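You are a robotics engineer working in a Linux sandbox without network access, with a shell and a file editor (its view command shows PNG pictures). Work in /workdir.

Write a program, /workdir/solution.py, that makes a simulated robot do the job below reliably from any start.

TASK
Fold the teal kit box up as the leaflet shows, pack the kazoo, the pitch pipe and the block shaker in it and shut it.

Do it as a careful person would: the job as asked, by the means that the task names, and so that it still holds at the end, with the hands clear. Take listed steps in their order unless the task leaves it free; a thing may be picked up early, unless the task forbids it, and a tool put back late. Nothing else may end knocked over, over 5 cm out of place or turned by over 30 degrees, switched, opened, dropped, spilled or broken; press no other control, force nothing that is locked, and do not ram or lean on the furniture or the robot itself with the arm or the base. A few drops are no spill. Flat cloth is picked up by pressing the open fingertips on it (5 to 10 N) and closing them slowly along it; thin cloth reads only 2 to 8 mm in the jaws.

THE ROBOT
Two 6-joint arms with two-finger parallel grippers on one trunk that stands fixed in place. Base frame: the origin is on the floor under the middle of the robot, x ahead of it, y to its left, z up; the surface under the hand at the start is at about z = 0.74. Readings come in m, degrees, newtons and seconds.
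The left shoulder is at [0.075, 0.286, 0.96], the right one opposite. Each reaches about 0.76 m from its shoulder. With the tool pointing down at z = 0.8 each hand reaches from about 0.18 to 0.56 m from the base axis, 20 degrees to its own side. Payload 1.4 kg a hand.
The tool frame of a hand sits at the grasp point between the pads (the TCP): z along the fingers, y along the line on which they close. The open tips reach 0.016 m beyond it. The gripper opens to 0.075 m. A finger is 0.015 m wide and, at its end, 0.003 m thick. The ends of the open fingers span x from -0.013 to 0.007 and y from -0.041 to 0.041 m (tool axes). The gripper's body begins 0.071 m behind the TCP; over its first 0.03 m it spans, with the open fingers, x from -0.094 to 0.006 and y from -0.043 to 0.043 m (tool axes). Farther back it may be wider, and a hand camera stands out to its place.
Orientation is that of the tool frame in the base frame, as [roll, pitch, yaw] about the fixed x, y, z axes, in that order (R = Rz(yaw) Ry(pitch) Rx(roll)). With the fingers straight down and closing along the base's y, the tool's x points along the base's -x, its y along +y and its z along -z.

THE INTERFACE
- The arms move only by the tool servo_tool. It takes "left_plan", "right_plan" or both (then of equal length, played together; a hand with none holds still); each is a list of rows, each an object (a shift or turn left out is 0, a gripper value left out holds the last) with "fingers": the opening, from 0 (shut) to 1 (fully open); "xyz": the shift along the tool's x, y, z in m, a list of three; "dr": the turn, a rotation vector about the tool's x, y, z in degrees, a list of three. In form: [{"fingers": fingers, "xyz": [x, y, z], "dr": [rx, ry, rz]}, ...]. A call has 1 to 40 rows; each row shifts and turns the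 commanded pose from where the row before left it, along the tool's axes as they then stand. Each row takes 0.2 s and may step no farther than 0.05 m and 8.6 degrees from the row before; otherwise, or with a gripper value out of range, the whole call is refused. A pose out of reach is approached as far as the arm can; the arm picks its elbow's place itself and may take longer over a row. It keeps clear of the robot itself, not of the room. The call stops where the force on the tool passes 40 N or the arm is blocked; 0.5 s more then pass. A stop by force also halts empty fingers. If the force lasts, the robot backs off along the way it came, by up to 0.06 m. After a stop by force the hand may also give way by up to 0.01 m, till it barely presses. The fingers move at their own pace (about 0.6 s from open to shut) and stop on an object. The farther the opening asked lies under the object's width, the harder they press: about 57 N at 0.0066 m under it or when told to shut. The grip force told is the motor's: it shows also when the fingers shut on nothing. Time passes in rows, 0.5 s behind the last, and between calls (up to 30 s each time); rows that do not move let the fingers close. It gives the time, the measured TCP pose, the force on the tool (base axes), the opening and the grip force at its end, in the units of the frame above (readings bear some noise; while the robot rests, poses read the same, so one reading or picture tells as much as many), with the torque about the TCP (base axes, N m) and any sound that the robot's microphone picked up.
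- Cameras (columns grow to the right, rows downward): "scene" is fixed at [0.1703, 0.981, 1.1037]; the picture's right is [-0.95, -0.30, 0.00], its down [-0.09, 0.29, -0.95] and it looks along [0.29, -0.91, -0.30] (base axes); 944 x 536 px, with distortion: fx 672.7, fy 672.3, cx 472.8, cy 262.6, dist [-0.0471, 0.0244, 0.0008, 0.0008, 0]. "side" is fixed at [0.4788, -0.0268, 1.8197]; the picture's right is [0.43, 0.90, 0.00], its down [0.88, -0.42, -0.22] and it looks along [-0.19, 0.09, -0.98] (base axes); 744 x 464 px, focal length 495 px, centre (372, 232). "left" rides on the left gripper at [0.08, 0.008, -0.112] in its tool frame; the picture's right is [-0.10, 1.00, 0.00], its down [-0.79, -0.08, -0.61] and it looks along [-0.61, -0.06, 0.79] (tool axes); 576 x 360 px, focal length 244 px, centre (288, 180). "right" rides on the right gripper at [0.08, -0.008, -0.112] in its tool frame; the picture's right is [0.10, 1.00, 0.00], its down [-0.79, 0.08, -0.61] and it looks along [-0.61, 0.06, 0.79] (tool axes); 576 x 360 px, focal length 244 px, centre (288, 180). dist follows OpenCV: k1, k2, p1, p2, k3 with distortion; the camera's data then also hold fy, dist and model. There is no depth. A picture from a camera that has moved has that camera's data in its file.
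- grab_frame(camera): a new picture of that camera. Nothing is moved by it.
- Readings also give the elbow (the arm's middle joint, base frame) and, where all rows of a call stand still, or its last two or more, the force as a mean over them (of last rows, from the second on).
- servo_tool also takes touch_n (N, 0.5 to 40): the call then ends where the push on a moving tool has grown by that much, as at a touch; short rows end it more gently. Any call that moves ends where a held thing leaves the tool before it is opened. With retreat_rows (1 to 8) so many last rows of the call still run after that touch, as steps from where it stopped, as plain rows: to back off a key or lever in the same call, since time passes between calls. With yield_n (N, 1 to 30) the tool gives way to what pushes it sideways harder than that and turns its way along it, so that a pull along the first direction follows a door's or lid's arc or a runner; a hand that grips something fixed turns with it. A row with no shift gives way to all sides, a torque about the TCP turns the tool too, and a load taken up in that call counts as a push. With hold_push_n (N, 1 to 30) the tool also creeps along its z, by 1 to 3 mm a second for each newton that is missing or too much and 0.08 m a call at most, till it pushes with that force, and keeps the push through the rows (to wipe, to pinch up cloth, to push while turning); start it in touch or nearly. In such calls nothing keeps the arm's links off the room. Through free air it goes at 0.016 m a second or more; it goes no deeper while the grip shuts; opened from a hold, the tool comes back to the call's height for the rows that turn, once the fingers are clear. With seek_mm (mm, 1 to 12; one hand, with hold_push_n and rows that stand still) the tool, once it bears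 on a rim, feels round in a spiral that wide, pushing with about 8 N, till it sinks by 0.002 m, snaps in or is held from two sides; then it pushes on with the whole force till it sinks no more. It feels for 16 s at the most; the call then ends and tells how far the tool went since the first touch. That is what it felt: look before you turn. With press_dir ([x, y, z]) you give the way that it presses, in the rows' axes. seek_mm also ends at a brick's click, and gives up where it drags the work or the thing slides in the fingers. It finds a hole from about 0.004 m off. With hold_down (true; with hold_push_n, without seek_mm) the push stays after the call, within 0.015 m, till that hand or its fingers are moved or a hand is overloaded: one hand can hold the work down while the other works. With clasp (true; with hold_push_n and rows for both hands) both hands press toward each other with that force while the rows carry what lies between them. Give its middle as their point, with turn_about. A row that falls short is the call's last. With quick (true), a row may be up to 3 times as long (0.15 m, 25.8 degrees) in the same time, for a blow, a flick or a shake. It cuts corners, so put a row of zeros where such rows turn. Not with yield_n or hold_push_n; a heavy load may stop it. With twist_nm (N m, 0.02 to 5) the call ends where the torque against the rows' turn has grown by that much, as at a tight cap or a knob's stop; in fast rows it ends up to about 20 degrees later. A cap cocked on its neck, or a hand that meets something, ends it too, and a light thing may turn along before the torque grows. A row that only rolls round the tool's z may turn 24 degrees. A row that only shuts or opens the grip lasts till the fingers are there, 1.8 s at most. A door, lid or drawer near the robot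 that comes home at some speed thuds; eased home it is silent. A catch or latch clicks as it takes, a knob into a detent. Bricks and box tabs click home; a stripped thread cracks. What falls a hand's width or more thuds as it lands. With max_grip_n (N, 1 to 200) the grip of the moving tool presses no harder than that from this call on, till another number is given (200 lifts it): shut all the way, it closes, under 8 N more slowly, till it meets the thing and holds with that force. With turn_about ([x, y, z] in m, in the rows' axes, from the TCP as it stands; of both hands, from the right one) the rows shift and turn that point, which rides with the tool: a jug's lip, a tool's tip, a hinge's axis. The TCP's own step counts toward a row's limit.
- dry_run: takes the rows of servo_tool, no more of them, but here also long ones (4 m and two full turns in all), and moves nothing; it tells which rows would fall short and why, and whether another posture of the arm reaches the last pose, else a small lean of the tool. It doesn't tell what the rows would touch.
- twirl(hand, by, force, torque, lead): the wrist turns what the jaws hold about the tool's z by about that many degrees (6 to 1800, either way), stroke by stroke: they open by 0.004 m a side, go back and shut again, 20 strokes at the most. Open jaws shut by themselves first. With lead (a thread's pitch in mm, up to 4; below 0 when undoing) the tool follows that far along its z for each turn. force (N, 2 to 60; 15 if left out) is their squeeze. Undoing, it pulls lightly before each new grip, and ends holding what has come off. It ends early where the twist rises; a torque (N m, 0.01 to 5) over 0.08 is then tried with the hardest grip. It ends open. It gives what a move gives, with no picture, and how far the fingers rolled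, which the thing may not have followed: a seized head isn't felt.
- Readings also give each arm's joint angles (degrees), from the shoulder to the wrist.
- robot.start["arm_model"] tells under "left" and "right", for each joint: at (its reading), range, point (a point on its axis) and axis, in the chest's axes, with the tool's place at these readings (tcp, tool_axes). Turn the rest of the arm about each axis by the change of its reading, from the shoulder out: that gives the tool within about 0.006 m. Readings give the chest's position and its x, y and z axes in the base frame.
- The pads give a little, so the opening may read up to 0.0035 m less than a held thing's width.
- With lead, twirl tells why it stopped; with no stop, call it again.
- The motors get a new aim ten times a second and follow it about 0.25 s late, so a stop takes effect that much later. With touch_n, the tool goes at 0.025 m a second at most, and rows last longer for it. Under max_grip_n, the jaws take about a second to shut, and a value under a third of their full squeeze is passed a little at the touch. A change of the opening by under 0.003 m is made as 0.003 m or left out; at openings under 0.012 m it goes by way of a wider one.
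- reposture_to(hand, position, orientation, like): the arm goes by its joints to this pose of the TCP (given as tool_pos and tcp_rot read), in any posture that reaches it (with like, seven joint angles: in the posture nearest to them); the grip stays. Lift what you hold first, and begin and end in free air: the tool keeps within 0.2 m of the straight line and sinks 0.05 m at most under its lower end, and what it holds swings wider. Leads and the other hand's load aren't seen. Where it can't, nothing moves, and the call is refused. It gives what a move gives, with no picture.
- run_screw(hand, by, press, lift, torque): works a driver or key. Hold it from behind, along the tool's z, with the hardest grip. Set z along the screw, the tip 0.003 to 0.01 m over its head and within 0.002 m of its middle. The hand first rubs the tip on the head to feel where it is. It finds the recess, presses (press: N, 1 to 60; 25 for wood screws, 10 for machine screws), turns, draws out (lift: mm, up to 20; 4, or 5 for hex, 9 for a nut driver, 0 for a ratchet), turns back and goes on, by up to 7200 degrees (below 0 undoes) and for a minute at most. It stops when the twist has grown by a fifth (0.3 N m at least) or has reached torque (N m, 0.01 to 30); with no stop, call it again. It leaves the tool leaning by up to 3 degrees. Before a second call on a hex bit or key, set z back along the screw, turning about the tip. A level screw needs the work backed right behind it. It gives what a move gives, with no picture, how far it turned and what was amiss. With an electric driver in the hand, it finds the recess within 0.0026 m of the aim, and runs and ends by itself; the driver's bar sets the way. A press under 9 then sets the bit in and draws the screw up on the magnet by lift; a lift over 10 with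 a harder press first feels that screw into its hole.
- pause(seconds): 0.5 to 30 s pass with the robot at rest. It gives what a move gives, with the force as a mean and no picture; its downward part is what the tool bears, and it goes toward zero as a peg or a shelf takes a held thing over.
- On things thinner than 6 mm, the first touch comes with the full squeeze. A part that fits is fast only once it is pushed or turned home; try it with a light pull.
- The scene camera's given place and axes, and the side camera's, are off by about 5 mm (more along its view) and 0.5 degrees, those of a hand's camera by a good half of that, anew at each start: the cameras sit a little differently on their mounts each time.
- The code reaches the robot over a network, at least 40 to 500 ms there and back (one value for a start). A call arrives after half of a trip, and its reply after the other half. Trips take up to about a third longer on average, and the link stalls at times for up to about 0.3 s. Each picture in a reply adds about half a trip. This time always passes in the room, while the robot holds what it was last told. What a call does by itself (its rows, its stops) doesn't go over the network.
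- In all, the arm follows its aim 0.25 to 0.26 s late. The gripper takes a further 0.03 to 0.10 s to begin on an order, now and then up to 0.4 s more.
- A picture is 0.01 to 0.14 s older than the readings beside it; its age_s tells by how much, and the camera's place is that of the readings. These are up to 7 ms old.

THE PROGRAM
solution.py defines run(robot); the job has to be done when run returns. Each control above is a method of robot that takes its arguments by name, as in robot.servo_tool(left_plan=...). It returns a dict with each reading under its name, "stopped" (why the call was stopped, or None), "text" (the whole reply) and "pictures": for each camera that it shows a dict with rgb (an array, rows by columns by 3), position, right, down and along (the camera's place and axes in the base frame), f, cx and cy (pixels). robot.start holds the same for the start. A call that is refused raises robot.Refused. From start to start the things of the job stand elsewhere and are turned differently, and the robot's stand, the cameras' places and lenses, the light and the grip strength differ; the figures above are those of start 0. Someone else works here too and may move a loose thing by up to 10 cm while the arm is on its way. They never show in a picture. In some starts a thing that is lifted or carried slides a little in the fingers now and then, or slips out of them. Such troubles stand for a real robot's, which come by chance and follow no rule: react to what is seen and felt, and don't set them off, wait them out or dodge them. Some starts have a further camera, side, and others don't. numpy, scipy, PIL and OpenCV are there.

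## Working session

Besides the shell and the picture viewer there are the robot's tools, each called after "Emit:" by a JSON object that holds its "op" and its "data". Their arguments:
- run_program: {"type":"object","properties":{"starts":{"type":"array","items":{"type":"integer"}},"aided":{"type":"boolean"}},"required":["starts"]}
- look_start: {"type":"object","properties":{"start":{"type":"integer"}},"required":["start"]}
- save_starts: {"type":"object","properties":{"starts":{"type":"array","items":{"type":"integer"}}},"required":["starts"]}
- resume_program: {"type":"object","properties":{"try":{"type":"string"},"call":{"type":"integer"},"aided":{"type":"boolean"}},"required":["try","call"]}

Start 0 reads:
time: 0.0
left_tool_pos: [0.26, 0.0734, 0.9761]
left_tcp_rot: [179.7, -0.8, 179.7]
left_force: [-0.4, -0.2, -0.5]
left_ft_torque: [-0.02, 0.0, -0.04]
left_finger_gap: 0.0749
left_grasp_force: 0.0
left_joint angles: [42.8, 14.2, 0.0, 89.6, 77.0, 89.7, 42.5]
left_elbow: [0.1219, 0.2431, 1.216]
right_tool_pos: [0.2948, -0.1566, 0.9732]
right_tcp_rot: [179.6, 0.0, -179.9]
right_force: [-1.0, -0.6, 0.0]
right_ft_torque: [-0.02, -0.01, -0.03]
right_finger_gap: 0.0749
right_grasp_force: 0.0
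right_joint angles: [27.0, 8.8, 0.0, 96.6, 74.3, 89.6, 27.0]
right_elbow: [0.1141, -0.2718, 1.2209]
chest position: [0.0, 0.0002, 0.9601]
chest axes: [[1.0, 0.0, 0.0], [0.0, 1.0, 0.0], [0.0, 0.0, 1.0]]
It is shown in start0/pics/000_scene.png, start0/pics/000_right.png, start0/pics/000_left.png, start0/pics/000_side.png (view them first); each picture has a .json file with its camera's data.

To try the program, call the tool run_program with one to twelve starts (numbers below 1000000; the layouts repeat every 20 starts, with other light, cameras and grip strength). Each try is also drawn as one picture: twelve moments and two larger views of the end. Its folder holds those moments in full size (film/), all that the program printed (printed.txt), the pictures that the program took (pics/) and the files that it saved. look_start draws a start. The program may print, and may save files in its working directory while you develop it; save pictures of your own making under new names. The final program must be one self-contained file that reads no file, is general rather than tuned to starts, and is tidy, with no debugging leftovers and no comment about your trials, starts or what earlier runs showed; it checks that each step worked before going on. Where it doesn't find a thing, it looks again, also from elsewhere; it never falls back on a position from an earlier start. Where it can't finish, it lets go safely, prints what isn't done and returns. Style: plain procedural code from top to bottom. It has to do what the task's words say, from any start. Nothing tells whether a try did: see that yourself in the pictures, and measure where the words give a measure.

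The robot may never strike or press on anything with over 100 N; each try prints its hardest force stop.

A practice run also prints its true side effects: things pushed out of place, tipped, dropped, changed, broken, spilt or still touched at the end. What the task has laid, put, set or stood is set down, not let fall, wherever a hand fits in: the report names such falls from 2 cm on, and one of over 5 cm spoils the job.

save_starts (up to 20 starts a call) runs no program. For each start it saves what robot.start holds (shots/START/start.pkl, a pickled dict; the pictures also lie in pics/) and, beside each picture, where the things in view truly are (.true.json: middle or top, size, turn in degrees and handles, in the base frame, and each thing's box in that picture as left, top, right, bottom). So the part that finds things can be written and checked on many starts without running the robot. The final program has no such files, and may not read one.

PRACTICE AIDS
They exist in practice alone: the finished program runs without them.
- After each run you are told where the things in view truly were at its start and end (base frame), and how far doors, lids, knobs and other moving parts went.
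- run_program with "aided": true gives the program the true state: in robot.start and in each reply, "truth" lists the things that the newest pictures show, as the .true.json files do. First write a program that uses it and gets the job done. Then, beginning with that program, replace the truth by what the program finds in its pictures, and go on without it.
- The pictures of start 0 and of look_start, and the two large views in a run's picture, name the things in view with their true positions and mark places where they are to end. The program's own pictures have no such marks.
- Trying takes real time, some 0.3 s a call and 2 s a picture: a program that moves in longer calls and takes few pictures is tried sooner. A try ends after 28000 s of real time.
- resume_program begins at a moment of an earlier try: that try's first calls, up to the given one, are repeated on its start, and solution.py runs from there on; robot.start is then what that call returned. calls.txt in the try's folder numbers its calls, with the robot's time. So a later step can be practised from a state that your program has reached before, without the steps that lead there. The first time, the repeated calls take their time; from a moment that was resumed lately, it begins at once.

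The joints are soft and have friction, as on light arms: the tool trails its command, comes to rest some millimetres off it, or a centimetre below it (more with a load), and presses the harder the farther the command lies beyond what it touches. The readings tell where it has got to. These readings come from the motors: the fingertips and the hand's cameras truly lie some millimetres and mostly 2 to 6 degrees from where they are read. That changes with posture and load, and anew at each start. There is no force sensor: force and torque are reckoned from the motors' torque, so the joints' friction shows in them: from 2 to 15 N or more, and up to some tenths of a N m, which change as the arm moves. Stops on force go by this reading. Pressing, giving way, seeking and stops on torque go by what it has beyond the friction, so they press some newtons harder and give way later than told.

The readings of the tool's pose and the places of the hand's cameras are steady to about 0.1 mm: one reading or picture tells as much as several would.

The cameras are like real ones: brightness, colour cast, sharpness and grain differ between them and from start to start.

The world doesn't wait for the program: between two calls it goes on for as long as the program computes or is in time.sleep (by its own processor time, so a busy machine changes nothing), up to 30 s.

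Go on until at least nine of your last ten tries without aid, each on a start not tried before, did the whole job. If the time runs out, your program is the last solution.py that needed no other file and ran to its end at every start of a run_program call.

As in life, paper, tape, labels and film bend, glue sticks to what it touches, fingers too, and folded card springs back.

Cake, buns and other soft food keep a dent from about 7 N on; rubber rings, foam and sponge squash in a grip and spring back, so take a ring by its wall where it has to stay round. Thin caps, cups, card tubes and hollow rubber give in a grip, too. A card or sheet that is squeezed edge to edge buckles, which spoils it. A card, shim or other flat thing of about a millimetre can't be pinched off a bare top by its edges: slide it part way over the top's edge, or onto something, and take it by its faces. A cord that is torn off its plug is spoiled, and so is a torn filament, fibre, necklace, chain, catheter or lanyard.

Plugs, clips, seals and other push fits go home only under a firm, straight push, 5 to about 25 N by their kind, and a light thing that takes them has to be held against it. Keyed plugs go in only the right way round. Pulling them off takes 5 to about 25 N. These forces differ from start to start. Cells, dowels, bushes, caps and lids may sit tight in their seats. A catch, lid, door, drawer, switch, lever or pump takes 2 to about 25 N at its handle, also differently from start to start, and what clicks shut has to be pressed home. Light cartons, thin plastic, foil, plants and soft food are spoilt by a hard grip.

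```bash
cd /workdir; ls -laR . | head -50; cat start0/pics/*.json; nproc; free -g; python3 -c "import cv2, scipy, numpy; print(cv2.__version__, scipy.__version__, numpy.__version__)"
```

```text
.:
total 16
drwxr-xr-x  4 agent agent 4096 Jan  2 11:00 .
drwxr-xr-x 22 root  root  4096 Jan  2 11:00 ..
drwxr-xr-x  2 agent agent 4096 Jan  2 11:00 pics
drwxr-xr-x  3 agent agent 4096 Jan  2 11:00 start0

./pics:
total 8
drwxr-xr-x 2 agent agent 4096 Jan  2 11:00 .
drwxr-xr-x 4 agent agent 4096 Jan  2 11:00 ..

./start0:
total 12
drwxr-xr-x 3 agent agent 4096 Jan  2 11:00 .
drwxr-xr-x 4 agent agent 4096 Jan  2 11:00 ..
drwxr-xr-x 2 agent agent 4096 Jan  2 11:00 pics

./start0/pics:
total 1884
drwxr-xr-x 2 agent agent   4096 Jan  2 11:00 .
drwxr-xr-x 3 agent agent   4096 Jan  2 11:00 ..
-rw-r--r-- 1 agent agent    198 Jan  1  1970 000_left.json
-rw-r--r-- 1 agent agent 287169 Jan  1  1970 000_left.png
-rw-r--r-- 1 agent agent    197 Jan  1  1970 000_right.json
-rw-r--r-- 1 agent agent 299758 Jan  1  1970 000_right.png
-rw-r--r-- 1 agent agent    275 Jan  1  1970 000_scene.json
-rw-r--r-- 1 agent agent 784540 Jan  1  1970 000_scene.png
-rw-r--r-- 1 agent agent    198 Jan  1  1970 000_side.json
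-rw-r--r-- 1 agent agent 521570 Jan  1  1970 000_side.png
{"position": [0.1818, 0.0814, 1.0884], "right": [0.1035, 0.9946, 0.0034], "down": [0.795, -0.0849, 0.6007], "along": [0.5978, -0.0595, -0.7995], "f": 244.1, "cx": 288.0, "cy": 180.0, "age_s": 0.032}{"position": [0.2161, -0.1647, 1.083], "right": [-0.0981, 0.9952, 0.0067], "down": [0.7867, 0.0734, 0.6129], "along": [0.6094, 0.0654, -0.7901], "f": 244.1, "cx": 288.0, "cy": 180.0, "age_s": 0.05}{"position": [0.1703, 0.981, 1.1037], "right": [-0.9534, -0.3017, 0.0], "down": [-0.0906, 0.2863, -0.9538], "along": [0.2878, -0.9094, -0.3003], "f": 672.7, "cx": 472.8, "cy": 262.6, "fy": 672.3, "dist": [-0.0471, 0.0244, 0.0008, 0.0008, 0], "model": "radial", "age_s": 0.05}{"position": [0.4788, -0.0268, 1.8197], "right": [0.4348, 0.9006, 0.0], "down": [0.8794, -0.4246, -0.2152], "along": [-0.1938, 0.0936, -0.9766], "f": 495.1, "cx": 372.0, "cy": 232.0, "age_s": 0.053}2
               total        used        free      shared  buff/cache   available
Mem:               3           0           3           0           0           3
Swap:              0           0           0
4.12.0 1.16.1 2.3.5
```

View /workdir/start0/pics/000_scene.png

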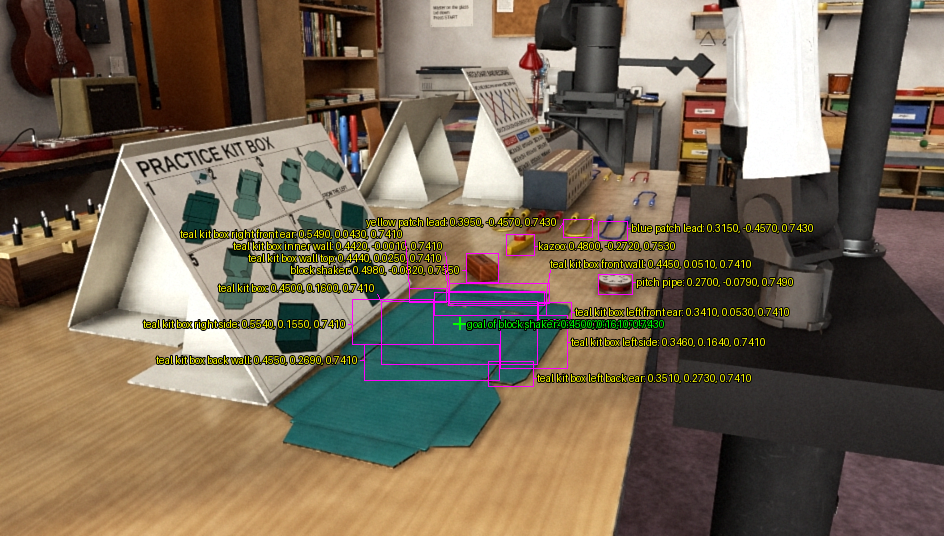

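View /workdir/start0/pics/000_right.png

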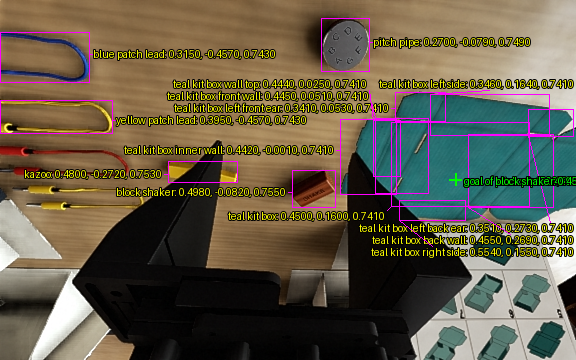

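View /workdir/start0/pics/000_left.png

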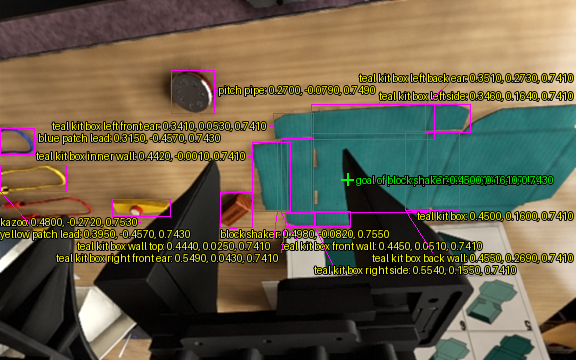

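View /workdir/start0/pics/000_side.png

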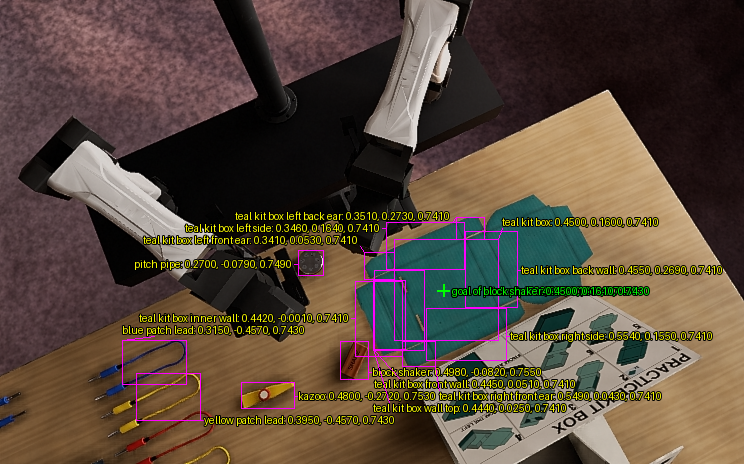

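Emit:
{"op": "save_starts", "data": {"starts": [0,1,2,3,4,5,6,7,8,9,10,11,12,13,14,15,16,17,18,19]}}

```text
shots/0: start.pkl, pics/000_scene.true.json, pics/000_right.true.json, pics/000_left.true.json, pics/000_side.true.json
shots/1: start.pkl, pics/000_scene.true.json, pics/000_right.true.json, pics/000_left.true.json, pics/000_side.true.json
shots/2: start.pkl, pics/000_scene.true.json, pics/000_right.true.json, pics/000_left.true.json, pics/000_side.true.json
shots/3: start.pkl, pics/000_scene.true.json, pics/000_right.true.json, pics/000_left.true.json, pics/000_side.true.json
shots/4: start.pkl, pics/000_scene.true.json, pics/000_right.true.json, pics/000_left.true.json, pics/000_side.true.json
shots/5: start.pkl, pics/000_scene.true.json, pics/000_right.true.json, pics/000_left.true.json, pics/000_side.true.json
shots/6: start.pkl, pics/000_scene.true.json, pics/000_right.true.json, pics/000_left.true.json, pics/000_side.true.json
shots/7: start.pkl, pics/000_scene.true.json, pics/000_right.true.json, pics/000_left.true.json, pics/000_side.true.json
shots/8: start.pkl, pics/000_scene.true.json, pics/000_right.true.json, pics/000_left.true.json, pics/000_side.true.json
shots/9: start.pkl, pics/000_scene.true.json, pics/000_right.true.json, pics/000_left.true.json, pics/000_side.true.json
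shots/10: start.pkl, pics/000_scene.true.json, pics/000_right.true.json, pics/000_left.true.json, pics/000_side.true.json
shots/11: start.pkl, pics/000_scene.true.json, pics/000_right.true.json, pics/000_left.true.json, pics/000_side.true.json
shots/12: start.pkl, pics/000_scene.true.json, pics/000_right.true.json, pics/000_left.true.json, pics/000_side.true.json
shots/13: start.pkl, pics/000_scene.true.json, pics/000_right.true.json, pics/000_left.true.json, pics/000_side.true.json
shots/14: start.pkl, pics/000_scene.true.json, pics/000_right.true.json, pics/000_left.true.json, pics/000_side.true.json
shots/15: start.pkl, pics/000_scene.true.json, pics/000_right.true.json, pics/000_left.true.json, pics/000_side.true.json
shots/16: start.pkl, pics/000_scene.true.json, pics/000_right.true.json, pics/000_left.true.json, pics/000_side.true.json
shots/17: start.pkl, pics/000_scene.true.json, pics/000_right.true.json, pics/000_left.true.json, pics/000_side.true.json
shots/18: start.pkl, pics/000_scene.true.json, pics/000_right.true.json, pics/000_left.true.json, pics/000_side.true.json
shots/19: start.pkl, pics/000_scene.true.json, pics/000_right.true.json, pics/000_left.true.json, pics/000_side.true.json
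```

```bash
cd /workdir; ls shots/0 shots/0/pics; cat shots/0/pics/000_scene.true.json; echo; cat shots/0/pics/000_side.true.json; echo; python3 -c "
import pickle
s=pickle.load(open('shots/0/start.pkl','rb'))
for k,v in s.items():
    if k=='pictures':
        for c,p in v.items(): print(c,{a:(b if a!='rgb' else b.shape) for a,b in p.items()})
    else: print(k,':',v)
"
```

```text
shots/0:
pics
start.pkl

shots/0/pics:
000_left.json
000_left.png
000_left.true.json
000_right.json
000_right.png
000_right.true.json
000_scene.json
000_scene.png
000_scene.true.json
000_side.json
000_side.png
000_side.true.json
{"time_s": 0.0, "things": [{"name": "teal kit box", "centre": [0.45, 0.16, 0.741], "size": [0.163, 0.173, 0.003], "yaw": -3.0, "tilt": 0, "foot_top_z": [0.74, 0.743], "box": [381, 301, 537, 364]}, {"name": "kazoo", "centre": [0.48, -0.272, 0.753], "size": [0.11, 0.026, 0.026], "yaw": -97.0, "tilt": 0, "foot_top_z": [0.74, 0.766], "box": [506, 234, 534, 255]}, {"name": "teal kit box inside", "top": [0.45, 0.161, 0.743], "size": [0.136, 0.136], "yaw": -3.0}, {"name": "pitch pipe", "centre": [0.27, -0.079, 0.749], "size": [0.054, 0.054, 0.018], "yaw": 146.0, "tilt": 0, "foot_top_z": [0.74, 0.758], "box": [598, 274, 632, 294]}, {"name": "block shaker", "centre": [0.498, -0.082, 0.755], "size": [0.07, 0.034, 0.03], "yaw": 129.0, "tilt": 0, "foot_top_z": [0.74, 0.77], "box": [466, 253, 498, 282]}, {"name": "teal kit box left front ear", "centre": [0.341, 0.053, 0.741], "handles": [[0.349, 0.03, 0.741]], "moves": "turns", "axis": [-1.0, 0.05, 0.0], "pivot": [0.341, 0.081, 0.741], "now": -0.0, "shut_open": [90.0, 0.0], "box": [538, 302, 571, 319]}, {"name": "teal kit box left side", "centre": [0.346, 0.164, 0.741], "moves": "turns", "axis": [0.05, 1.0, 0.0], "pivot": [0.368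, 0.163, 0.741], "now": 0.0, "shut_open": [90.0, 0.0], "box": [500, 315, 567, 368]}, {"name": "teal kit box front wall", "centre": [0.445, 0.051, 0.741], "moves": "turns", "axis": [-1.0, 0.05, 0.0], "pivot": [0.446, 0.073, 0.741], "now": -0.0, "shut_open": [90.0, 0.0], "box": [434, 292, 546, 315]}, {"name": "teal kit box wall top", "centre": [0.444, 0.025, 0.741], "moves": "turns", "axis": [-1.0, 0.05, 0.0], "pivot": [0.444, 0.028, 0.741], "now": -0.0, "shut_open": [90.0, 0.0], "box": [448, 291, 544, 305]}, {"name": "teal kit box inner wall", "centre": [0.442, -0.001, 0.741], "handles": [[0.442, -0.015, 0.741]], "moves": "turns", "axis": [-1.0, 0.05, 0.0], "pivot": [0.443, 0.021, 0.741], "now": 0.0, "shut_open": [90.0, 0.0], "box": [449, 283, 549, 303]}, {"name": "teal kit box left back ear", "centre": [0.351, 0.273, 0.741], "handles": [[0.361, 0.292, 0.741]], "moves": "turns", "axis": [1.0, -0.05, 0.0], "pivot": [0.349, 0.248, 0.741], "now": 0.0, "shut_open": [90.0, 0.0], "box": [488, 361, 533, 386]}, {"name": "teal kit box back wall", "centre": [0.455, 0.269, 0.741], "moves": "turns", "axis": [1.0, -0.05, 0.0], "pivot": [0.454, 0.246, 0.741], "now": -0.0, "shut_open": [90.0, 0.0], "box": [364, 344, 499, 380]}, {"name": "teal kit box right front ear", "centre": [0.549, 0.043, 0.741], "handles": [[0.543, 0.021, 0.741]], "moves": "turns", "axis": [-1.0, 0.05, 0.0], "pivot": [0.551, 0.072, 0.741], "now": -0.0, "shut_open": [90.0, 0.0], "box": [409, 288, 446, 302]}, {"name": "blue patch lead", "centre": [0.315, -0.457, 0.743], "corners": [[0.295, -0.526, 0.747], [0.335, -0.526, 0.747], [0.334, -0.404, 0.742], [0.3, -0.401, 0.742]], "top_z": 0.747, "box": [598, 221, 627, 240]}, {"name": "teal kit box right side", "centre": [0.554, 0.155, 0.741], "moves": "turns", "axis": [-0.05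, -1.0, 0.0], "pivot": [0.531, 0.156, 0.741], "now": 0.0, "shut_open": [90.0, 0.0], "box": [352, 299, 433, 344]}, {"name": "yellow patch lead", "centre": [0.395, -0.457, 0.743], "corners": [[0.375, -0.403, 0.742], [0.375, -0.526, 0.747], [0.415, -0.526, 0.747], [0.409, -0.401, 0.742]], "top_z": 0.747, "box": [563, 219, 592, 237]}]}
{"time_s": 0.0, "things": [{"name": "teal kit box", "centre": [0.45, 0.16, 0.741], "size": [0.163, 0.173, 0.003], "yaw": -3.0, "tilt": 0, "foot_top_z": [0.74, 0.743], "box": [394, 239, 498, 340]}, {"name": "kazoo", "centre": [0.48, -0.272, 0.753], "size": [0.11, 0.026, 0.026], "yaw": -97.0, "tilt": 0, "foot_top_z": [0.74, 0.766], "box": [241, 382, 294, 408]}, {"name": "teal kit box inside", "top": [0.45, 0.161, 0.743], "size": [0.136, 0.136], "yaw": -3.0}, {"name": "pitch pipe", "centre": [0.27, -0.079, 0.749], "size": [0.054, 0.054, 0.018], "yaw": 146.0, "tilt": 0, "foot_top_z": [0.74, 0.758], "box": [298, 250, 323, 275]}, {"name": "block shaker", "centre": [0.498, -0.082, 0.755], "size": [0.07, 0.034, 0.03], "yaw": 129.0, "tilt": 0, "foot_top_z": [0.74, 0.77], "box": [340, 341, 368, 379]}, {"name": "teal kit box left front ear", "centre": [0.341, 0.053, 0.741], "handles": [[0.349, 0.03, 0.741]], "moves": "turns", "axis": [-1.0, 0.05, 0.0], "pivot": [0.341, 0.081, 0.741], "now": -0.0, "shut_open": [90.0, 0.0], "box": [364, 252, 394, 279]}, {"name": "teal kit box left side", "centre": [0.346, 0.164, 0.741], "moves": "turns", "axis": [0.05, 1.0, 0.0], "pivot": [0.368, 0.163, 0.741], "now": 0.0, "shut_open": [90.0, 0.0], "box": [386, 222, 464, 269]}, {"name": "teal kit box front wall", "centre": [0.445, 0.051, 0.741], "moves": "turns", "axis": [-1.0, 0.05, 0.0], "pivot": [0.446, 0.073, 0.741], "now": -0.0, "shut_open": [90.0, 0.0], "box": [374,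 270, 424, 350]}, {"name": "teal kit box wall top", "centre": [0.444, 0.025, 0.741], "moves": "turns", "axis": [-1.0, 0.05, 0.0], "pivot": [0.444, 0.028, 0.741], "now": -0.0, "shut_open": [90.0, 0.0], "box": [373, 280, 405, 349]}, {"name": "teal kit box inner wall", "centre": [0.442, -0.001, 0.741], "handles": [[0.442, -0.015, 0.741]], "moves": "turns", "axis": [-1.0, 0.05, 0.0], "pivot": [0.443, 0.021, 0.741], "now": 0.0, "shut_open": [90.0, 0.0], "box": [355, 281, 402, 356]}, {"name": "teal kit box left back ear", "centre": [0.351, 0.273, 0.741], "handles": [[0.361, 0.292, 0.741]], "moves": "turns", "axis": [1.0, -0.05, 0.0], "pivot": [0.349, 0.248, 0.741], "now": 0.0, "shut_open": [90.0, 0.0], "box": [456, 217, 484, 239]}, {"name": "teal kit box back wall", "centre": [0.455, 0.269, 0.741], "moves": "turns", "axis": [1.0, -0.05, 0.0], "pivot": [0.454, 0.246, 0.741], "now": -0.0, "shut_open": [90.0, 0.0], "box": [465, 231, 517, 307]}, {"name": "teal kit box right front ear", "centre": [0.549, 0.043, 0.741], "handles": [[0.543, 0.021, 0.741]], "moves": "turns", "axis": [-1.0, 0.05, 0.0], "pivot": [0.551, 0.072, 0.741], "now": -0.0, "shut_open": [90.0, 0.0], "box": [402, 341, 435, 366]}, {"name": "blue patch lead", "centre": [0.315, -0.457, 0.743], "corners": [[0.295, -0.526, 0.747], [0.335, -0.526, 0.747], [0.334, -0.404, 0.742], [0.3, -0.401, 0.742]], "top_z": 0.747, "box": [122, 340, 186, 384]}, {"name": "teal kit box right side", "centre": [0.554, 0.155, 0.741], "moves": "turns", "axis": [-0.05, -1.0, 0.0], "pivot": [0.531, 0.156, 0.741], "now": 0.0, "shut_open": [90.0, 0.0], "box": [426, 308, 506, 360]}, {"name": "yellow patch lead", "centre": [0.395, -0.457, 0.743], "corners": [[0.375, -0.403, 0.742], [0.375, -0.526, 0.747], [0.415, -0.526, 0.747], [0.409, -0.401, 0.742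]], "top_z": 0.747, "box": [136, 373, 200, 420]}]}
stopped : None
text : time: 0.0
left_tool_pos: [0.26, 0.0734, 0.9761]
left_tcp_rot: [179.7, -0.8, 179.7]
left_force: [-0.4, -0.2, -0.5]
left_ft_torque: [-0.02, 0.0, -0.04]
left_finger_gap: 0.0749
left_grasp_force: 0.0
left_joint angles: [42.8, 14.2, 0.0, 89.6, 77.0, 89.7, 42.5]
left_elbow: [0.1219, 0.2431, 1.216]
right_tool_pos: [0.2948, -0.1566, 0.9732]
right_tcp_rot: [179.6, 0.0, -179.9]
right_force: [-1.0, -0.6, 0.0]
right_ft_torque: [-0.02, -0.01, -0.03]
right_finger_gap: 0.0749
right_grasp_force: 0.0
right_joint angles: [27.0, 8.8, 0.0, 96.6, 74.3, 89.6, 27.0]
right_elbow: [0.1141, -0.2718, 1.2209]
chest position: [0.0, 0.0002, 0.9601]
chest axes: [[1.0, 0.0, 0.0], [0.0, 1.0, 0.0], [0.0, 0.0, 1.0]]
time : 0.0
left_tool_pos : [0.26, 0.0734, 0.9761]
left_tcp_rot : [179.7, -0.8, 179.7]
left_force : [-0.4, -0.2, -0.5]
left_ft_torque : [-0.02, 0.0, -0.04]
left_finger_gap : 0.0749
left_grasp_force : 0.0
left_joint angles : [42.8, 14.2, 0.0, 89.6, 77.0, 89.7, 42.5]
left_elbow : [0.1219, 0.2431, 1.216]
right_tool_pos : [0.2948, -0.1566, 0.9732]
right_tcp_rot : [179.6, 0.0, -179.9]
right_force : [-1.0, -0.6, 0.0]
right_ft_torque : [-0.02, -0.01, -0.03]
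right_finger_gap : 0.0749
right_grasp_force : 0.0
right_joint angles : [27.0, 8.8, 0.0, 96.6, 74.3, 89.6, 27.0]
right_elbow : [0.1141, -0.2718, 1.2209]
chest position : [0.0, 0.0002, 0.9601]
chest axes : [[1.0, 0.0, 0.0], [0.0, 1.0, 0.0], [0.0, 0.0, 1.0]]
scene {'position': array([0.1703, 0.981 , 1.1037]), 'right': array([-0.9534, -0.3017,  0.    ]), 'down': array([-0.0906,  0.2863, -0.9538]), 'along': array([ 0.2878, -0.9094, -0.3003]), 'f': 672.7, 'cx': 472.8, 'cy': 262.6, 'fy': 672.3, 'dist': array([-0.0471,  0.0244,  0.0008,  0.0008,  0.    ]), 'model': 'radial', 'age_s': 0.05, 'rgb': (536, 944, 3)}
right {'position': array([ 0.2161, -0.1647,  1.083 ]), 'right': array([-0.0981,  0.9952,  0.0067]), 'down': array([0.7867, 0.0734, 0.6129]), 'along': array([ 0.6094,  0.0654, -0.7901]), 'f': 244.1, 'cx': 288.0, 'cy': 180.0, 'age_s': 0.05, 'rgb': (360, 576, 3)}
left {'position': array([0.1818, 0.0814, 1.0884]), 'right': array([0.1035, 0.9946, 0.0034]), 'down': array([ 0.795 , -0.0849,  0.6007]), 'along': array([ 0.5978, -0.0595, -0.7995]), 'f': 244.1, 'cx': 288.0, 'cy': 180.0, 'age_s': 0.032, 'rgb': (360, 576, 3)}
side {'position': array([ 0.4788, -0.0268,  1.8197]), 'right': array([0.4348, 0.9006, 0.    ]), 'down': array([ 0.8794, -0.4246, -0.2152]), 'along': array([-0.1938,  0.0936, -0.9766]), 'f': 495.1, 'cx': 372.0, 'cy': 232.0, 'age_s': 0.053, 'rgb': (464, 744, 3)}
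arm_model : {'left': {'at': [42.79, 14.16, 0.0, 89.62, 77.02, 89.7, 42.47], 'range': [[-148.0, 173.0], [-88.0, 118.0], [0.0, 0.0], [2.0, 175.0], [-88.0, 88.0], [2.0, 178.0], [-118.0, 118.0]], 'point': [[0.06, 0.3, -0.0409], [0.0747, 0.2864, 0.0], [0.0747, 0.2864, 0.0], [0.1221, 0.2425, 0.256], [0.3072, 0.0712, 0.2559], [0.3354, 0.0451, 0.1813], [0.306, 0.0721, 0.1466]], 'axis': [[0.0, 0.0, -1.0], [0.6793, 0.7339, 0.0], [0.0, 0.0, 0.0], [0.6793, 0.7339, 0.0], [0.6793, 0.7339, 0.0], [0.7338, -0.6792, -0.014], [0.0138, -0.0057, 0.9999]], 'slides': [False, False, False, False, False, False, False], 'tcp': [0.2602, 0.0731, 0.0162], 'tool_axes': [[-0.9999, 0.0054, 0.0139], [0.0055, 1.0, 0.0056], [-0.0138, 0.0057, -0.9999]]}, 'right': {'at': [27.04, 8.83, 0.0, 96.64, 74.32, 89.63, 26.97], 'range': [[-148.0, 173.0], [-88.0, 118.0], [0.0, 0.0], [2.0, 175.0], [-88.0, 88.0], [2.0, 178.0], [-118.0, 118.0]], 'point': [[0.06, -0.3, -0.0409], [0.0778, -0.2909, 0.0], [0.0778, -0.2909, 0.0], [0.1139, -0.2725, 0.2609], [0.3385, -0.1579, 0.2534], [0.3739, -0.1398, 0.1795], [0.3387, -0.1575, 0.1441]], 'axis': [[0.0, 0.0, 1.0], [-0.4546, 0.8907, 0.0], [0.0, 0.0, 0.0], [-0.4546, 0.8907, 0.0], [-0.4546, 0.8907, 0.0], [-0.8907, -0.4546, -0.0036], [0.0003, 0.0074, -1.0]], 'slides': [False, False, False, False, False, False, False], 'tcp': [0.2948, -0.1566, 0.013], 'tool_axes': [[-1.0, -0.0013, -0.0003], [-0.0013, 1.0, 0.0074], [0.0003, 0.0074, -1.0]]}}
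```

View /workdir/shots/0/pics/000_scene.png

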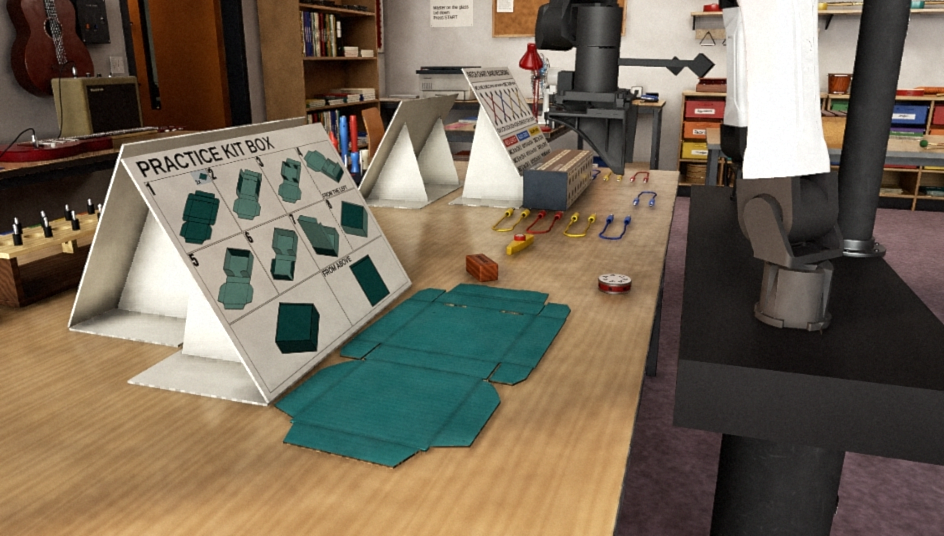

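```bash
cd /workdir; cat > tab.py <<'E'
import json,glob,pickle
for s in range(20):
    th={}
    for f in glob.glob(f'shots/{s}/pics/*.true.json'):
        for t in json.load(open(f))['things']:
            th[t['name']]=t
    st=pickle.load(open(f'shots/{s}/start.pkl','rb'))
    print('==',s,list(st['pictures']),st['left_tool_pos'],st['right_tool_pos'],st['chest position'])
    for n in ['teal kit box','teal kit box inside','kazoo','pitch pipe','block shaker']:
        t=th.get(n)
        if t: print('   ',n,t.get('centre',t.get('top')),t['size'],t['yaw'])
    print('   others:',[n for n in th if n not in ['teal kit box','teal kit box inside','kazoo','pitch pipe','block shaker'] and not n.startswith('teal')])
    print('   parts:',[n[13:] for n in th if n.startswith('teal')])
E
python3 tab.py
python3 - <<'E'
from PIL import Image
import os
os.makedirs('/workdir/my',exist_ok=True)
for k in range(2):
    W=Image.new('RGB',(630*3,357*4))
    for i in range(10):
        s=k*10+i
        im=Image.open(f'/workdir/shots/{s}/pics/000_scene.png').resize((630,357))
        W.paste(im,((i%3)*630,(i//3)*357))
    W.save(f'/workdir/my/scenes{k}.png')
E
```

```text
== 0 ['scene', 'right', 'left', 'side'] [0.26, 0.0734, 0.9761] [0.2948, -0.1566, 0.9732] [0.0, 0.0002, 0.9601]
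    teal kit box [0.45, 0.16, 0.741] [0.163, 0.173, 0.003] -3.0
    teal kit box inside [0.45, 0.161, 0.743] [0.136, 0.136] -3.0
    kazoo [0.48, -0.272, 0.753] [0.11, 0.026, 0.026] -97.0
    pitch pipe [0.27, -0.079, 0.749] [0.054, 0.054, 0.018] 146.0
    block shaker [0.498, -0.082, 0.755] [0.07, 0.034, 0.03] 129.0
   others: ['blue patch lead', 'yellow patch lead']
   parts: ['', 'inside', 'left front ear', 'left side', 'front wall', 'wall top', 'inner wall', 'left back ear', 'back wall', 'right front ear', 'right side']
== 1 ['scene', 'right', 'left', 'side'] [0.2738, 0.0018, 0.9536] [0.2919, -0.3425, 0.9519] [-0.0, -0.0, 0.9603]
    teal kit box [0.292, -0.078, 0.741] [0.163, 0.173, 0.003] 6.0
    teal kit box inside [0.291, -0.076, 0.743] [0.136, 0.136] 6.0
    kazoo [0.223, -0.314, 0.753] [0.11, 0.026, 0.026] -73.0
    pitch pipe [0.32, -0.317, 0.749] [0.054, 0.054, 0.018] 89.0
    block shaker [0.429, -0.406, 0.755] [0.07, 0.034, 0.03] 8.0
   others: []
   parts: ['', 'inside', 'back wall', 'left back ear', 'inner wall', 'right back ear', 'left side', 'wall top', 'lid', 'right side', 'front wall', 'left lid wing', 'left front ear']
== 2 ['scene', 'right', 'left', 'side'] [0.2491, 0.1109, 1.019] [0.3091, -0.1234, 0.9524] [-0.0, -0.0001, 0.96]
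    teal kit box [0.378, 0.158, 0.741] [0.163, 0.173, 0.003] 11.0
    teal kit box inside [0.378, 0.16, 0.743] [0.136, 0.136] 11.0
    kazoo [0.453, -0.155, 0.753] [0.11, 0.026, 0.026] -132.0
    pitch pipe [0.569, -0.071, 0.749] [0.054, 0.054, 0.018] 15.0
    block shaker [0.473, -0.063, 0.755] [0.07, 0.034, 0.03] 17.0
   others: []
   parts: ['', 'inside', 'left front ear', 'inner wall', 'wall top', 'left side', 'front wall', 'left back ear', 'back wall', 'right front ear', 'left lid wing', 'right side', 'lid']
== 3 ['scene', 'right', 'left', 'side'] [0.2631, 0.0715, 0.9771] [0.323, -0.2245, 0.9515] [-0.0001, 0.0002, 0.9599]
    teal kit box [0.302, 0.08, 0.741] [0.163, 0.173, 0.003] 4.0
    teal kit box inside [0.302, 0.082, 0.743] [0.136, 0.136] 4.0
    kazoo [0.207, -0.195, 0.753] [0.11, 0.026, 0.026] -138.0
    pitch pipe [0.566, -0.137, 0.749] [0.054, 0.054, 0.018] -70.0
    block shaker [0.337, -0.183, 0.755] [0.07, 0.034, 0.03] -142.0
   others: []
   parts: ['', 'inside', 'left side', 'inner wall', 'front wall', 'left front ear', 'wall top', 'back wall', 'left back ear', 'right side', 'right front ear', 'right back ear', 'lid']
== 4 ['scene', 'right', 'left', 'side'] [0.266, 0.0634, 1.0028] [0.3038, -0.2858, 0.9512] [0.0001, -0.0, 0.96]
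    teal kit box [0.391, 0.055, 0.741] [0.163, 0.173, 0.003] 30.0
    teal kit box inside [0.39, 0.056, 0.743] [0.136, 0.136] 30.0
    kazoo [0.284, -0.3, 0.753] [0.11, 0.026, 0.026] 66.0
    pitch pipe [0.558, -0.14, 0.749] [0.054, 0.054, 0.018] 61.0
    block shaker [0.508, -0.235, 0.755] [0.07, 0.034, 0.03] 60.0
   others: ['blue patch lead', 'yellow patch lead']
   parts: ['', 'inside', 'left back ear', 'left side', 'back wall', 'left front ear', 'left lid wing', 'lid', 'front wall', 'right back ear', 'inner wall']
== 5 ['scene', 'right', 'left', 'side'] [0.3009, 0.1436, 0.9969] [0.3087, -0.123, 0.9769] [-0.0, -0.0, 0.9599]
    teal kit box [0.29, 0.202, 0.741] [0.163, 0.173, 0.003] 29.0
    teal kit box inside [0.289, 0.204, 0.743] [0.136, 0.136] 29.0
    kazoo [0.502, -0.173, 0.753] [0.11, 0.026, 0.026] -157.0
    pitch pipe [0.234, -0.122, 0.749] [0.054, 0.054, 0.018] 150.0
    block shaker [0.548, -0.045, 0.755] [0.07, 0.034, 0.03] -26.0
   others: ['yellow patch lead']
   parts: ['', 'inside', 'front wall', 'wall top', 'left front ear', 'left side', 'inner wall', 'right front ear', 'right side', 'back wall', 'left back ear', 'right back ear']
== 6 ['scene', 'right', 'left', 'side'] [0.3166, 0.1011, 0.9522] [0.3068, -0.1317, 0.981] [-0.0001, 0.0001, 0.9602]
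    teal kit box [0.482, 0.163, 0.741] [0.163, 0.173, 0.003] 24.0
    teal kit box inside [0.482, 0.164, 0.743] [0.136, 0.136] 24.0
    kazoo [0.415, -0.081, 0.753] [0.11, 0.026, 0.026] -4.0
    pitch pipe [0.545, -0.192, 0.749] [0.054, 0.054, 0.018] -105.0
    block shaker [0.706, -0.077, 0.755] [0.07, 0.034, 0.03] 180.0
   others: []
   parts: ['', 'inside', 'left side', 'left back ear', 'left front ear', 'back wall', 'front wall', 'left lid wing', 'wall top', 'inner wall', 'lid', 'right side', 'right back ear']
== 7 ['scene', 'right', 'left', 'side'] [0.3107, 0.1246, 0.9929] [0.3547, -0.1707, 0.9533] [-0.0001, -0.0001, 0.9599]
    teal kit box [0.311, 0.119, 0.741] [0.163, 0.173, 0.003] -3.0
    teal kit box inside [0.311, 0.12, 0.743] [0.136, 0.136] -3.0
    kazoo [0.35, -0.164, 0.753] [0.11, 0.026, 0.026] -100.0
    pitch pipe [0.553, -0.202, 0.749] [0.054, 0.054, 0.018] 152.0
    block shaker [0.551, -0.072, 0.755] [0.07, 0.034, 0.03] -151.0
   others: []
   parts: ['', 'inside', 'inner wall', 'wall top', 'right side', 'left side', 'back wall', 'front wall', 'right front ear', 'right back ear', 'left back ear', 'left front ear', 'lid']
== 8 ['scene', 'right', 'left', 'side'] [0.3285, 0.2199, 0.9523] [0.3251, -0.0756, 0.9529] [-0.0001, -0.0001, 0.9599]
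    teal kit box [0.433, 0.174, 0.741] [0.163, 0.173, 0.003] -3.0
    teal kit box inside [0.433, 0.176, 0.743] [0.136, 0.136] -3.0
    kazoo [0.333, -0.059, 0.753] [0.11, 0.026, 0.026] 142.0
    pitch pipe [0.452, -0.118, 0.749] [0.054, 0.054, 0.018] -1.0
    block shaker [0.588, -0.124, 0.755] [0.07, 0.034, 0.03] -3.0
   others: []
   parts: ['', 'inside', 'left side', 'left back ear', 'back wall', 'inner wall', 'left front ear', 'wall top', 'left lid wing', 'front wall', 'lid', 'right side', 'right back ear']
== 9 ['scene', 'right', 'left', 'side'] [0.2694, -0.0374, 0.9548] [0.2944, -0.3227, 0.9519] [-0.0, -0.0001, 0.96]
    teal kit box [0.392, -0.092, 0.741] [0.163, 0.173, 0.003] -8.0
    teal kit box inside [0.393, -0.09, 0.743] [0.136, 0.136] -8.0
    kazoo [0.24, -0.278, 0.753] [0.11, 0.026, 0.026] 141.0
    pitch pipe [0.529, -0.315, 0.749] [0.054, 0.054, 0.018] 5.0
    block shaker [0.327, -0.362, 0.755] [0.07, 0.034, 0.03] -92.0
   others: ['blue patch lead']
   parts: ['', 'inside', 'left side', 'left back ear', 'inner wall', 'wall top', 'left front ear', 'back wall', 'front wall', 'left lid wing', 'lid', 'right front ear']
== 10 ['scene', 'right', 'left', 'side'] [0.3234, 0.2247, 0.9518] [0.2986, -0.4068, 1.0077] [0.0001, -0.0001, 0.9601]
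    teal kit box [0.384, 0.251, 0.741] [0.163, 0.173, 0.003] -10.0
    teal kit box inside [0.385, 0.253, 0.743] [0.136, 0.136] -10.0
    kazoo [0.447, -0.129, 0.753] [0.11, 0.026, 0.026] -170.0
    pitch pipe [0.426, -0.013, 0.749] [0.054, 0.054, 0.018] -10.0
    block shaker [0.29, -0.006, 0.755] [0.07, 0.034, 0.03] 150.0
   others: ['blue patch lead', 'blue patch plug']
   parts: ['', 'inside', 'left side', 'left front ear', 'front wall', 'wall top', 'inner wall', 'left back ear', 'back wall', 'right side', 'right front ear']
== 11 ['scene', 'right', 'left', 'side'] [0.2707, 0.0142, 0.985] [0.3172, -0.3037, 0.9931] [0.0, -0.0001, 0.96]
    teal kit box [0.321, 0.02, 0.741] [0.163, 0.173, 0.003] -15.0
    teal kit box inside [0.322, 0.021, 0.743] [0.136, 0.136] -15.0
    kazoo [0.266, -0.29, 0.753] [0.11, 0.026, 0.026] -101.0
    pitch pipe [0.479, -0.306, 0.749] [0.054, 0.054, 0.018] 161.0
    block shaker [0.452, -0.212, 0.755] [0.07, 0.034, 0.03] -53.0
   others: []
   parts: ['', 'inside', 'left side', 'front wall', 'left front ear', 'wall top', 'back wall', 'left back ear', 'right side', 'inner wall', 'right front ear', 'right back ear', 'lid']
== 12 ['scene', 'right', 'left', 'side'] [0.2996, 0.1456, 1.0055] [0.3573, -0.1688, 0.9519] [-0.0001, 0.0002, 0.9599]
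    teal kit box [0.36, 0.215, 0.741] [0.163, 0.173, 0.003] 21.0
    teal kit box inside [0.36, 0.216, 0.743] [0.136, 0.136] 21.0
    kazoo [0.305, -0.216, 0.753] [0.11, 0.026, 0.026] 131.0
    pitch pipe [0.376, -0.081, 0.749] [0.054, 0.054, 0.018] 48.0
    block shaker [0.485, -0.054, 0.755] [0.07, 0.034, 0.03] -6.0
   others: ['yellow patch lead', 'blue patch lead']
   parts: ['', 'inside', 'left side', 'left front ear', 'front wall', 'wall top', 'inner wall', 'left back ear', 'back wall', 'right side', 'right front ear']
== 13 ['scene', 'right', 'left', 'side'] [0.3239, 0.0763, 0.9527] [0.3214, -0.2277, 0.9516] [0.0002, -0.0001, 0.9602]
    teal kit box [0.365, 0.103, 0.741] [0.163, 0.173, 0.003] -3.0
    teal kit box inside [0.365, 0.104, 0.743] [0.136, 0.136] -3.0
    kazoo [0.323, -0.196, 0.753] [0.11, 0.026, 0.026] 91.0
    pitch pipe [0.555, -0.205, 0.749] [0.054, 0.054, 0.018] 166.0
    block shaker [0.412, -0.341, 0.755] [0.07, 0.034, 0.03] -123.0
   others: ['leaflet']
   parts: ['', 'inside', 'left side', 'front wall', 'left front ear', 'wall top', 'inner wall', 'back wall', 'right side', 'left back ear', 'right front ear', 'right back ear']
== 14 ['scene', 'right', 'left', 'side'] [0.2759, 0.1872, 1.016] [0.3544, -0.4815, 0.954] [-0.0001, 0.0001, 0.96]
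    teal kit box [0.4, 0.243, 0.741] [0.163, 0.173, 0.003] 4.0
    teal kit box inside [0.4, 0.245, 0.743] [0.136, 0.136] 4.0
    kazoo [0.466, -0.213, 0.753] [0.11, 0.026, 0.026] 8.0
    pitch pipe [0.467, -0.03, 0.749] [0.054, 0.054, 0.018] -28.0
    block shaker [0.332, -0.147, 0.755] [0.07, 0.034, 0.03] -2.0
   others: ['blue patch plug', 'blue patch lead', 'yellow patch plug', 'yellow patch lead', 'red patch plug', 'red patch lead']
   parts: ['', 'inside', 'left side', 'left front ear']
== 15 ['scene', 'right', 'left', 'side'] [0.2593, 0.0868, 0.995] [0.3212, -0.2276, 0.9853] [-0.0, 0.0, 0.96]
    teal kit box [0.326, 0.117, 0.741] [0.163, 0.173, 0.003] 20.0
    teal kit box inside [0.326, 0.119, 0.743] [0.136, 0.136] 20.0
    kazoo [0.452, -0.233, 0.753] [0.11, 0.026, 0.026] 64.0
    pitch pipe [0.243, -0.27, 0.749] [0.054, 0.054, 0.018] 179.0
    block shaker [0.248, -0.138, 0.755] [0.07, 0.034, 0.03] -145.0
   others: []
   parts: ['', 'inside', 'left side', 'left front ear', 'left back ear', 'front wall', 'back wall', 'wall top', 'right side', 'inner wall', 'right front ear', 'right back ear', 'left lid wing']
== 16 ['scene', 'right', 'left', 'side'] [0.2677, 0.0581, 0.9514] [0.3514, -0.177, 0.9521] [-0.0001, -0.0, 0.96]
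    teal kit box [0.302, 0.129, 0.741] [0.163, 0.173, 0.003] 3.0
    teal kit box inside [0.302, 0.131, 0.743] [0.136, 0.136] 3.0
    kazoo [0.296, -0.254, 0.753] [0.11, 0.026, 0.026] 32.0
    pitch pipe [0.2, -0.14, 0.749] [0.054, 0.054, 0.018] -154.0
    block shaker [0.425, -0.207, 0.755] [0.07, 0.034, 0.03] 19.0
   others: ['leaflet']
   parts: ['', 'inside', 'front wall', 'wall top', 'left front ear', 'inner wall', 'left side', 'right front ear', 'right side', 'back wall', 'left back ear', 'right back ear']
== 17 ['scene', 'right', 'left', 'side'] [0.3277, 0.0738, 0.9521] [0.3262, -0.2209, 0.9853] [-0.0001, 0.0001, 0.9599]
    teal kit box [0.33, 0.119, 0.741] [0.163, 0.173, 0.003] -16.0
    teal kit box inside [0.33, 0.12, 0.743] [0.136, 0.136] -16.0
    kazoo [0.412, -0.3, 0.753] [0.11, 0.026, 0.026] 136.0
    pitch pipe [0.351, -0.132, 0.749] [0.054, 0.054, 0.018] -118.0
    block shaker [0.535, -0.151, 0.755] [0.07, 0.034, 0.03] -61.0
   others: ['leaflet']
   parts: ['', 'inside', 'front wall', 'wall top', 'right side', 'right front ear', 'left side', 'inner wall', 'left front ear', 'back wall', 'right back ear', 'left back ear']
== 18 ['scene', 'right', 'left', 'side'] [0.3128, 0.1127, 0.9523] [0.3596, -0.1613, 0.9517] [-0.0001, -0.0001, 0.96]
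    teal kit box [0.386, 0.136, 0.741] [0.163, 0.173, 0.003] 6.0
    teal kit box inside [0.386, 0.138, 0.743] [0.136, 0.136] 6.0
    kazoo [0.342, -0.276, 0.753] [0.11, 0.026, 0.026] 56.0
    pitch pipe [0.46, -0.216, 0.749] [0.054, 0.054, 0.018] 15.0
    block shaker [0.34, -0.111, 0.755] [0.07, 0.034, 0.03] 96.0
   others: []
   parts: ['', 'inside', 'left side', 'left front ear', 'front wall', 'left back ear', 'back wall', 'inner wall', 'wall top', 'right side', 'right front ear', 'right back ear', 'left lid wing']
== 19 ['scene', 'right', 'left', 'side'] [0.2661, 0.0605, 0.953] [0.3199, -0.2295, 0.9521] [-0.0001, -0.0, 0.96]
    teal kit box [0.486, 0.101, 0.741] [0.163, 0.173, 0.003] -1.0
    teal kit box inside [0.486, 0.103, 0.743] [0.136, 0.136] -1.0
    kazoo [0.383, -0.263, 0.753] [0.11, 0.026, 0.026] 102.0
    pitch pipe [0.653, -0.277, 0.749] [0.054, 0.054, 0.018] 177.0
    block shaker [0.598, -0.159, 0.755] [0.07, 0.034, 0.03] 72.0
   others: ['blue patch lead']
   parts: ['', 'inside', 'left side', 'left front ear', 'left back ear', 'front wall', 'inner wall', 'wall top', 'back wall', 'left lid wing', 'right side', 'right front ear']
```

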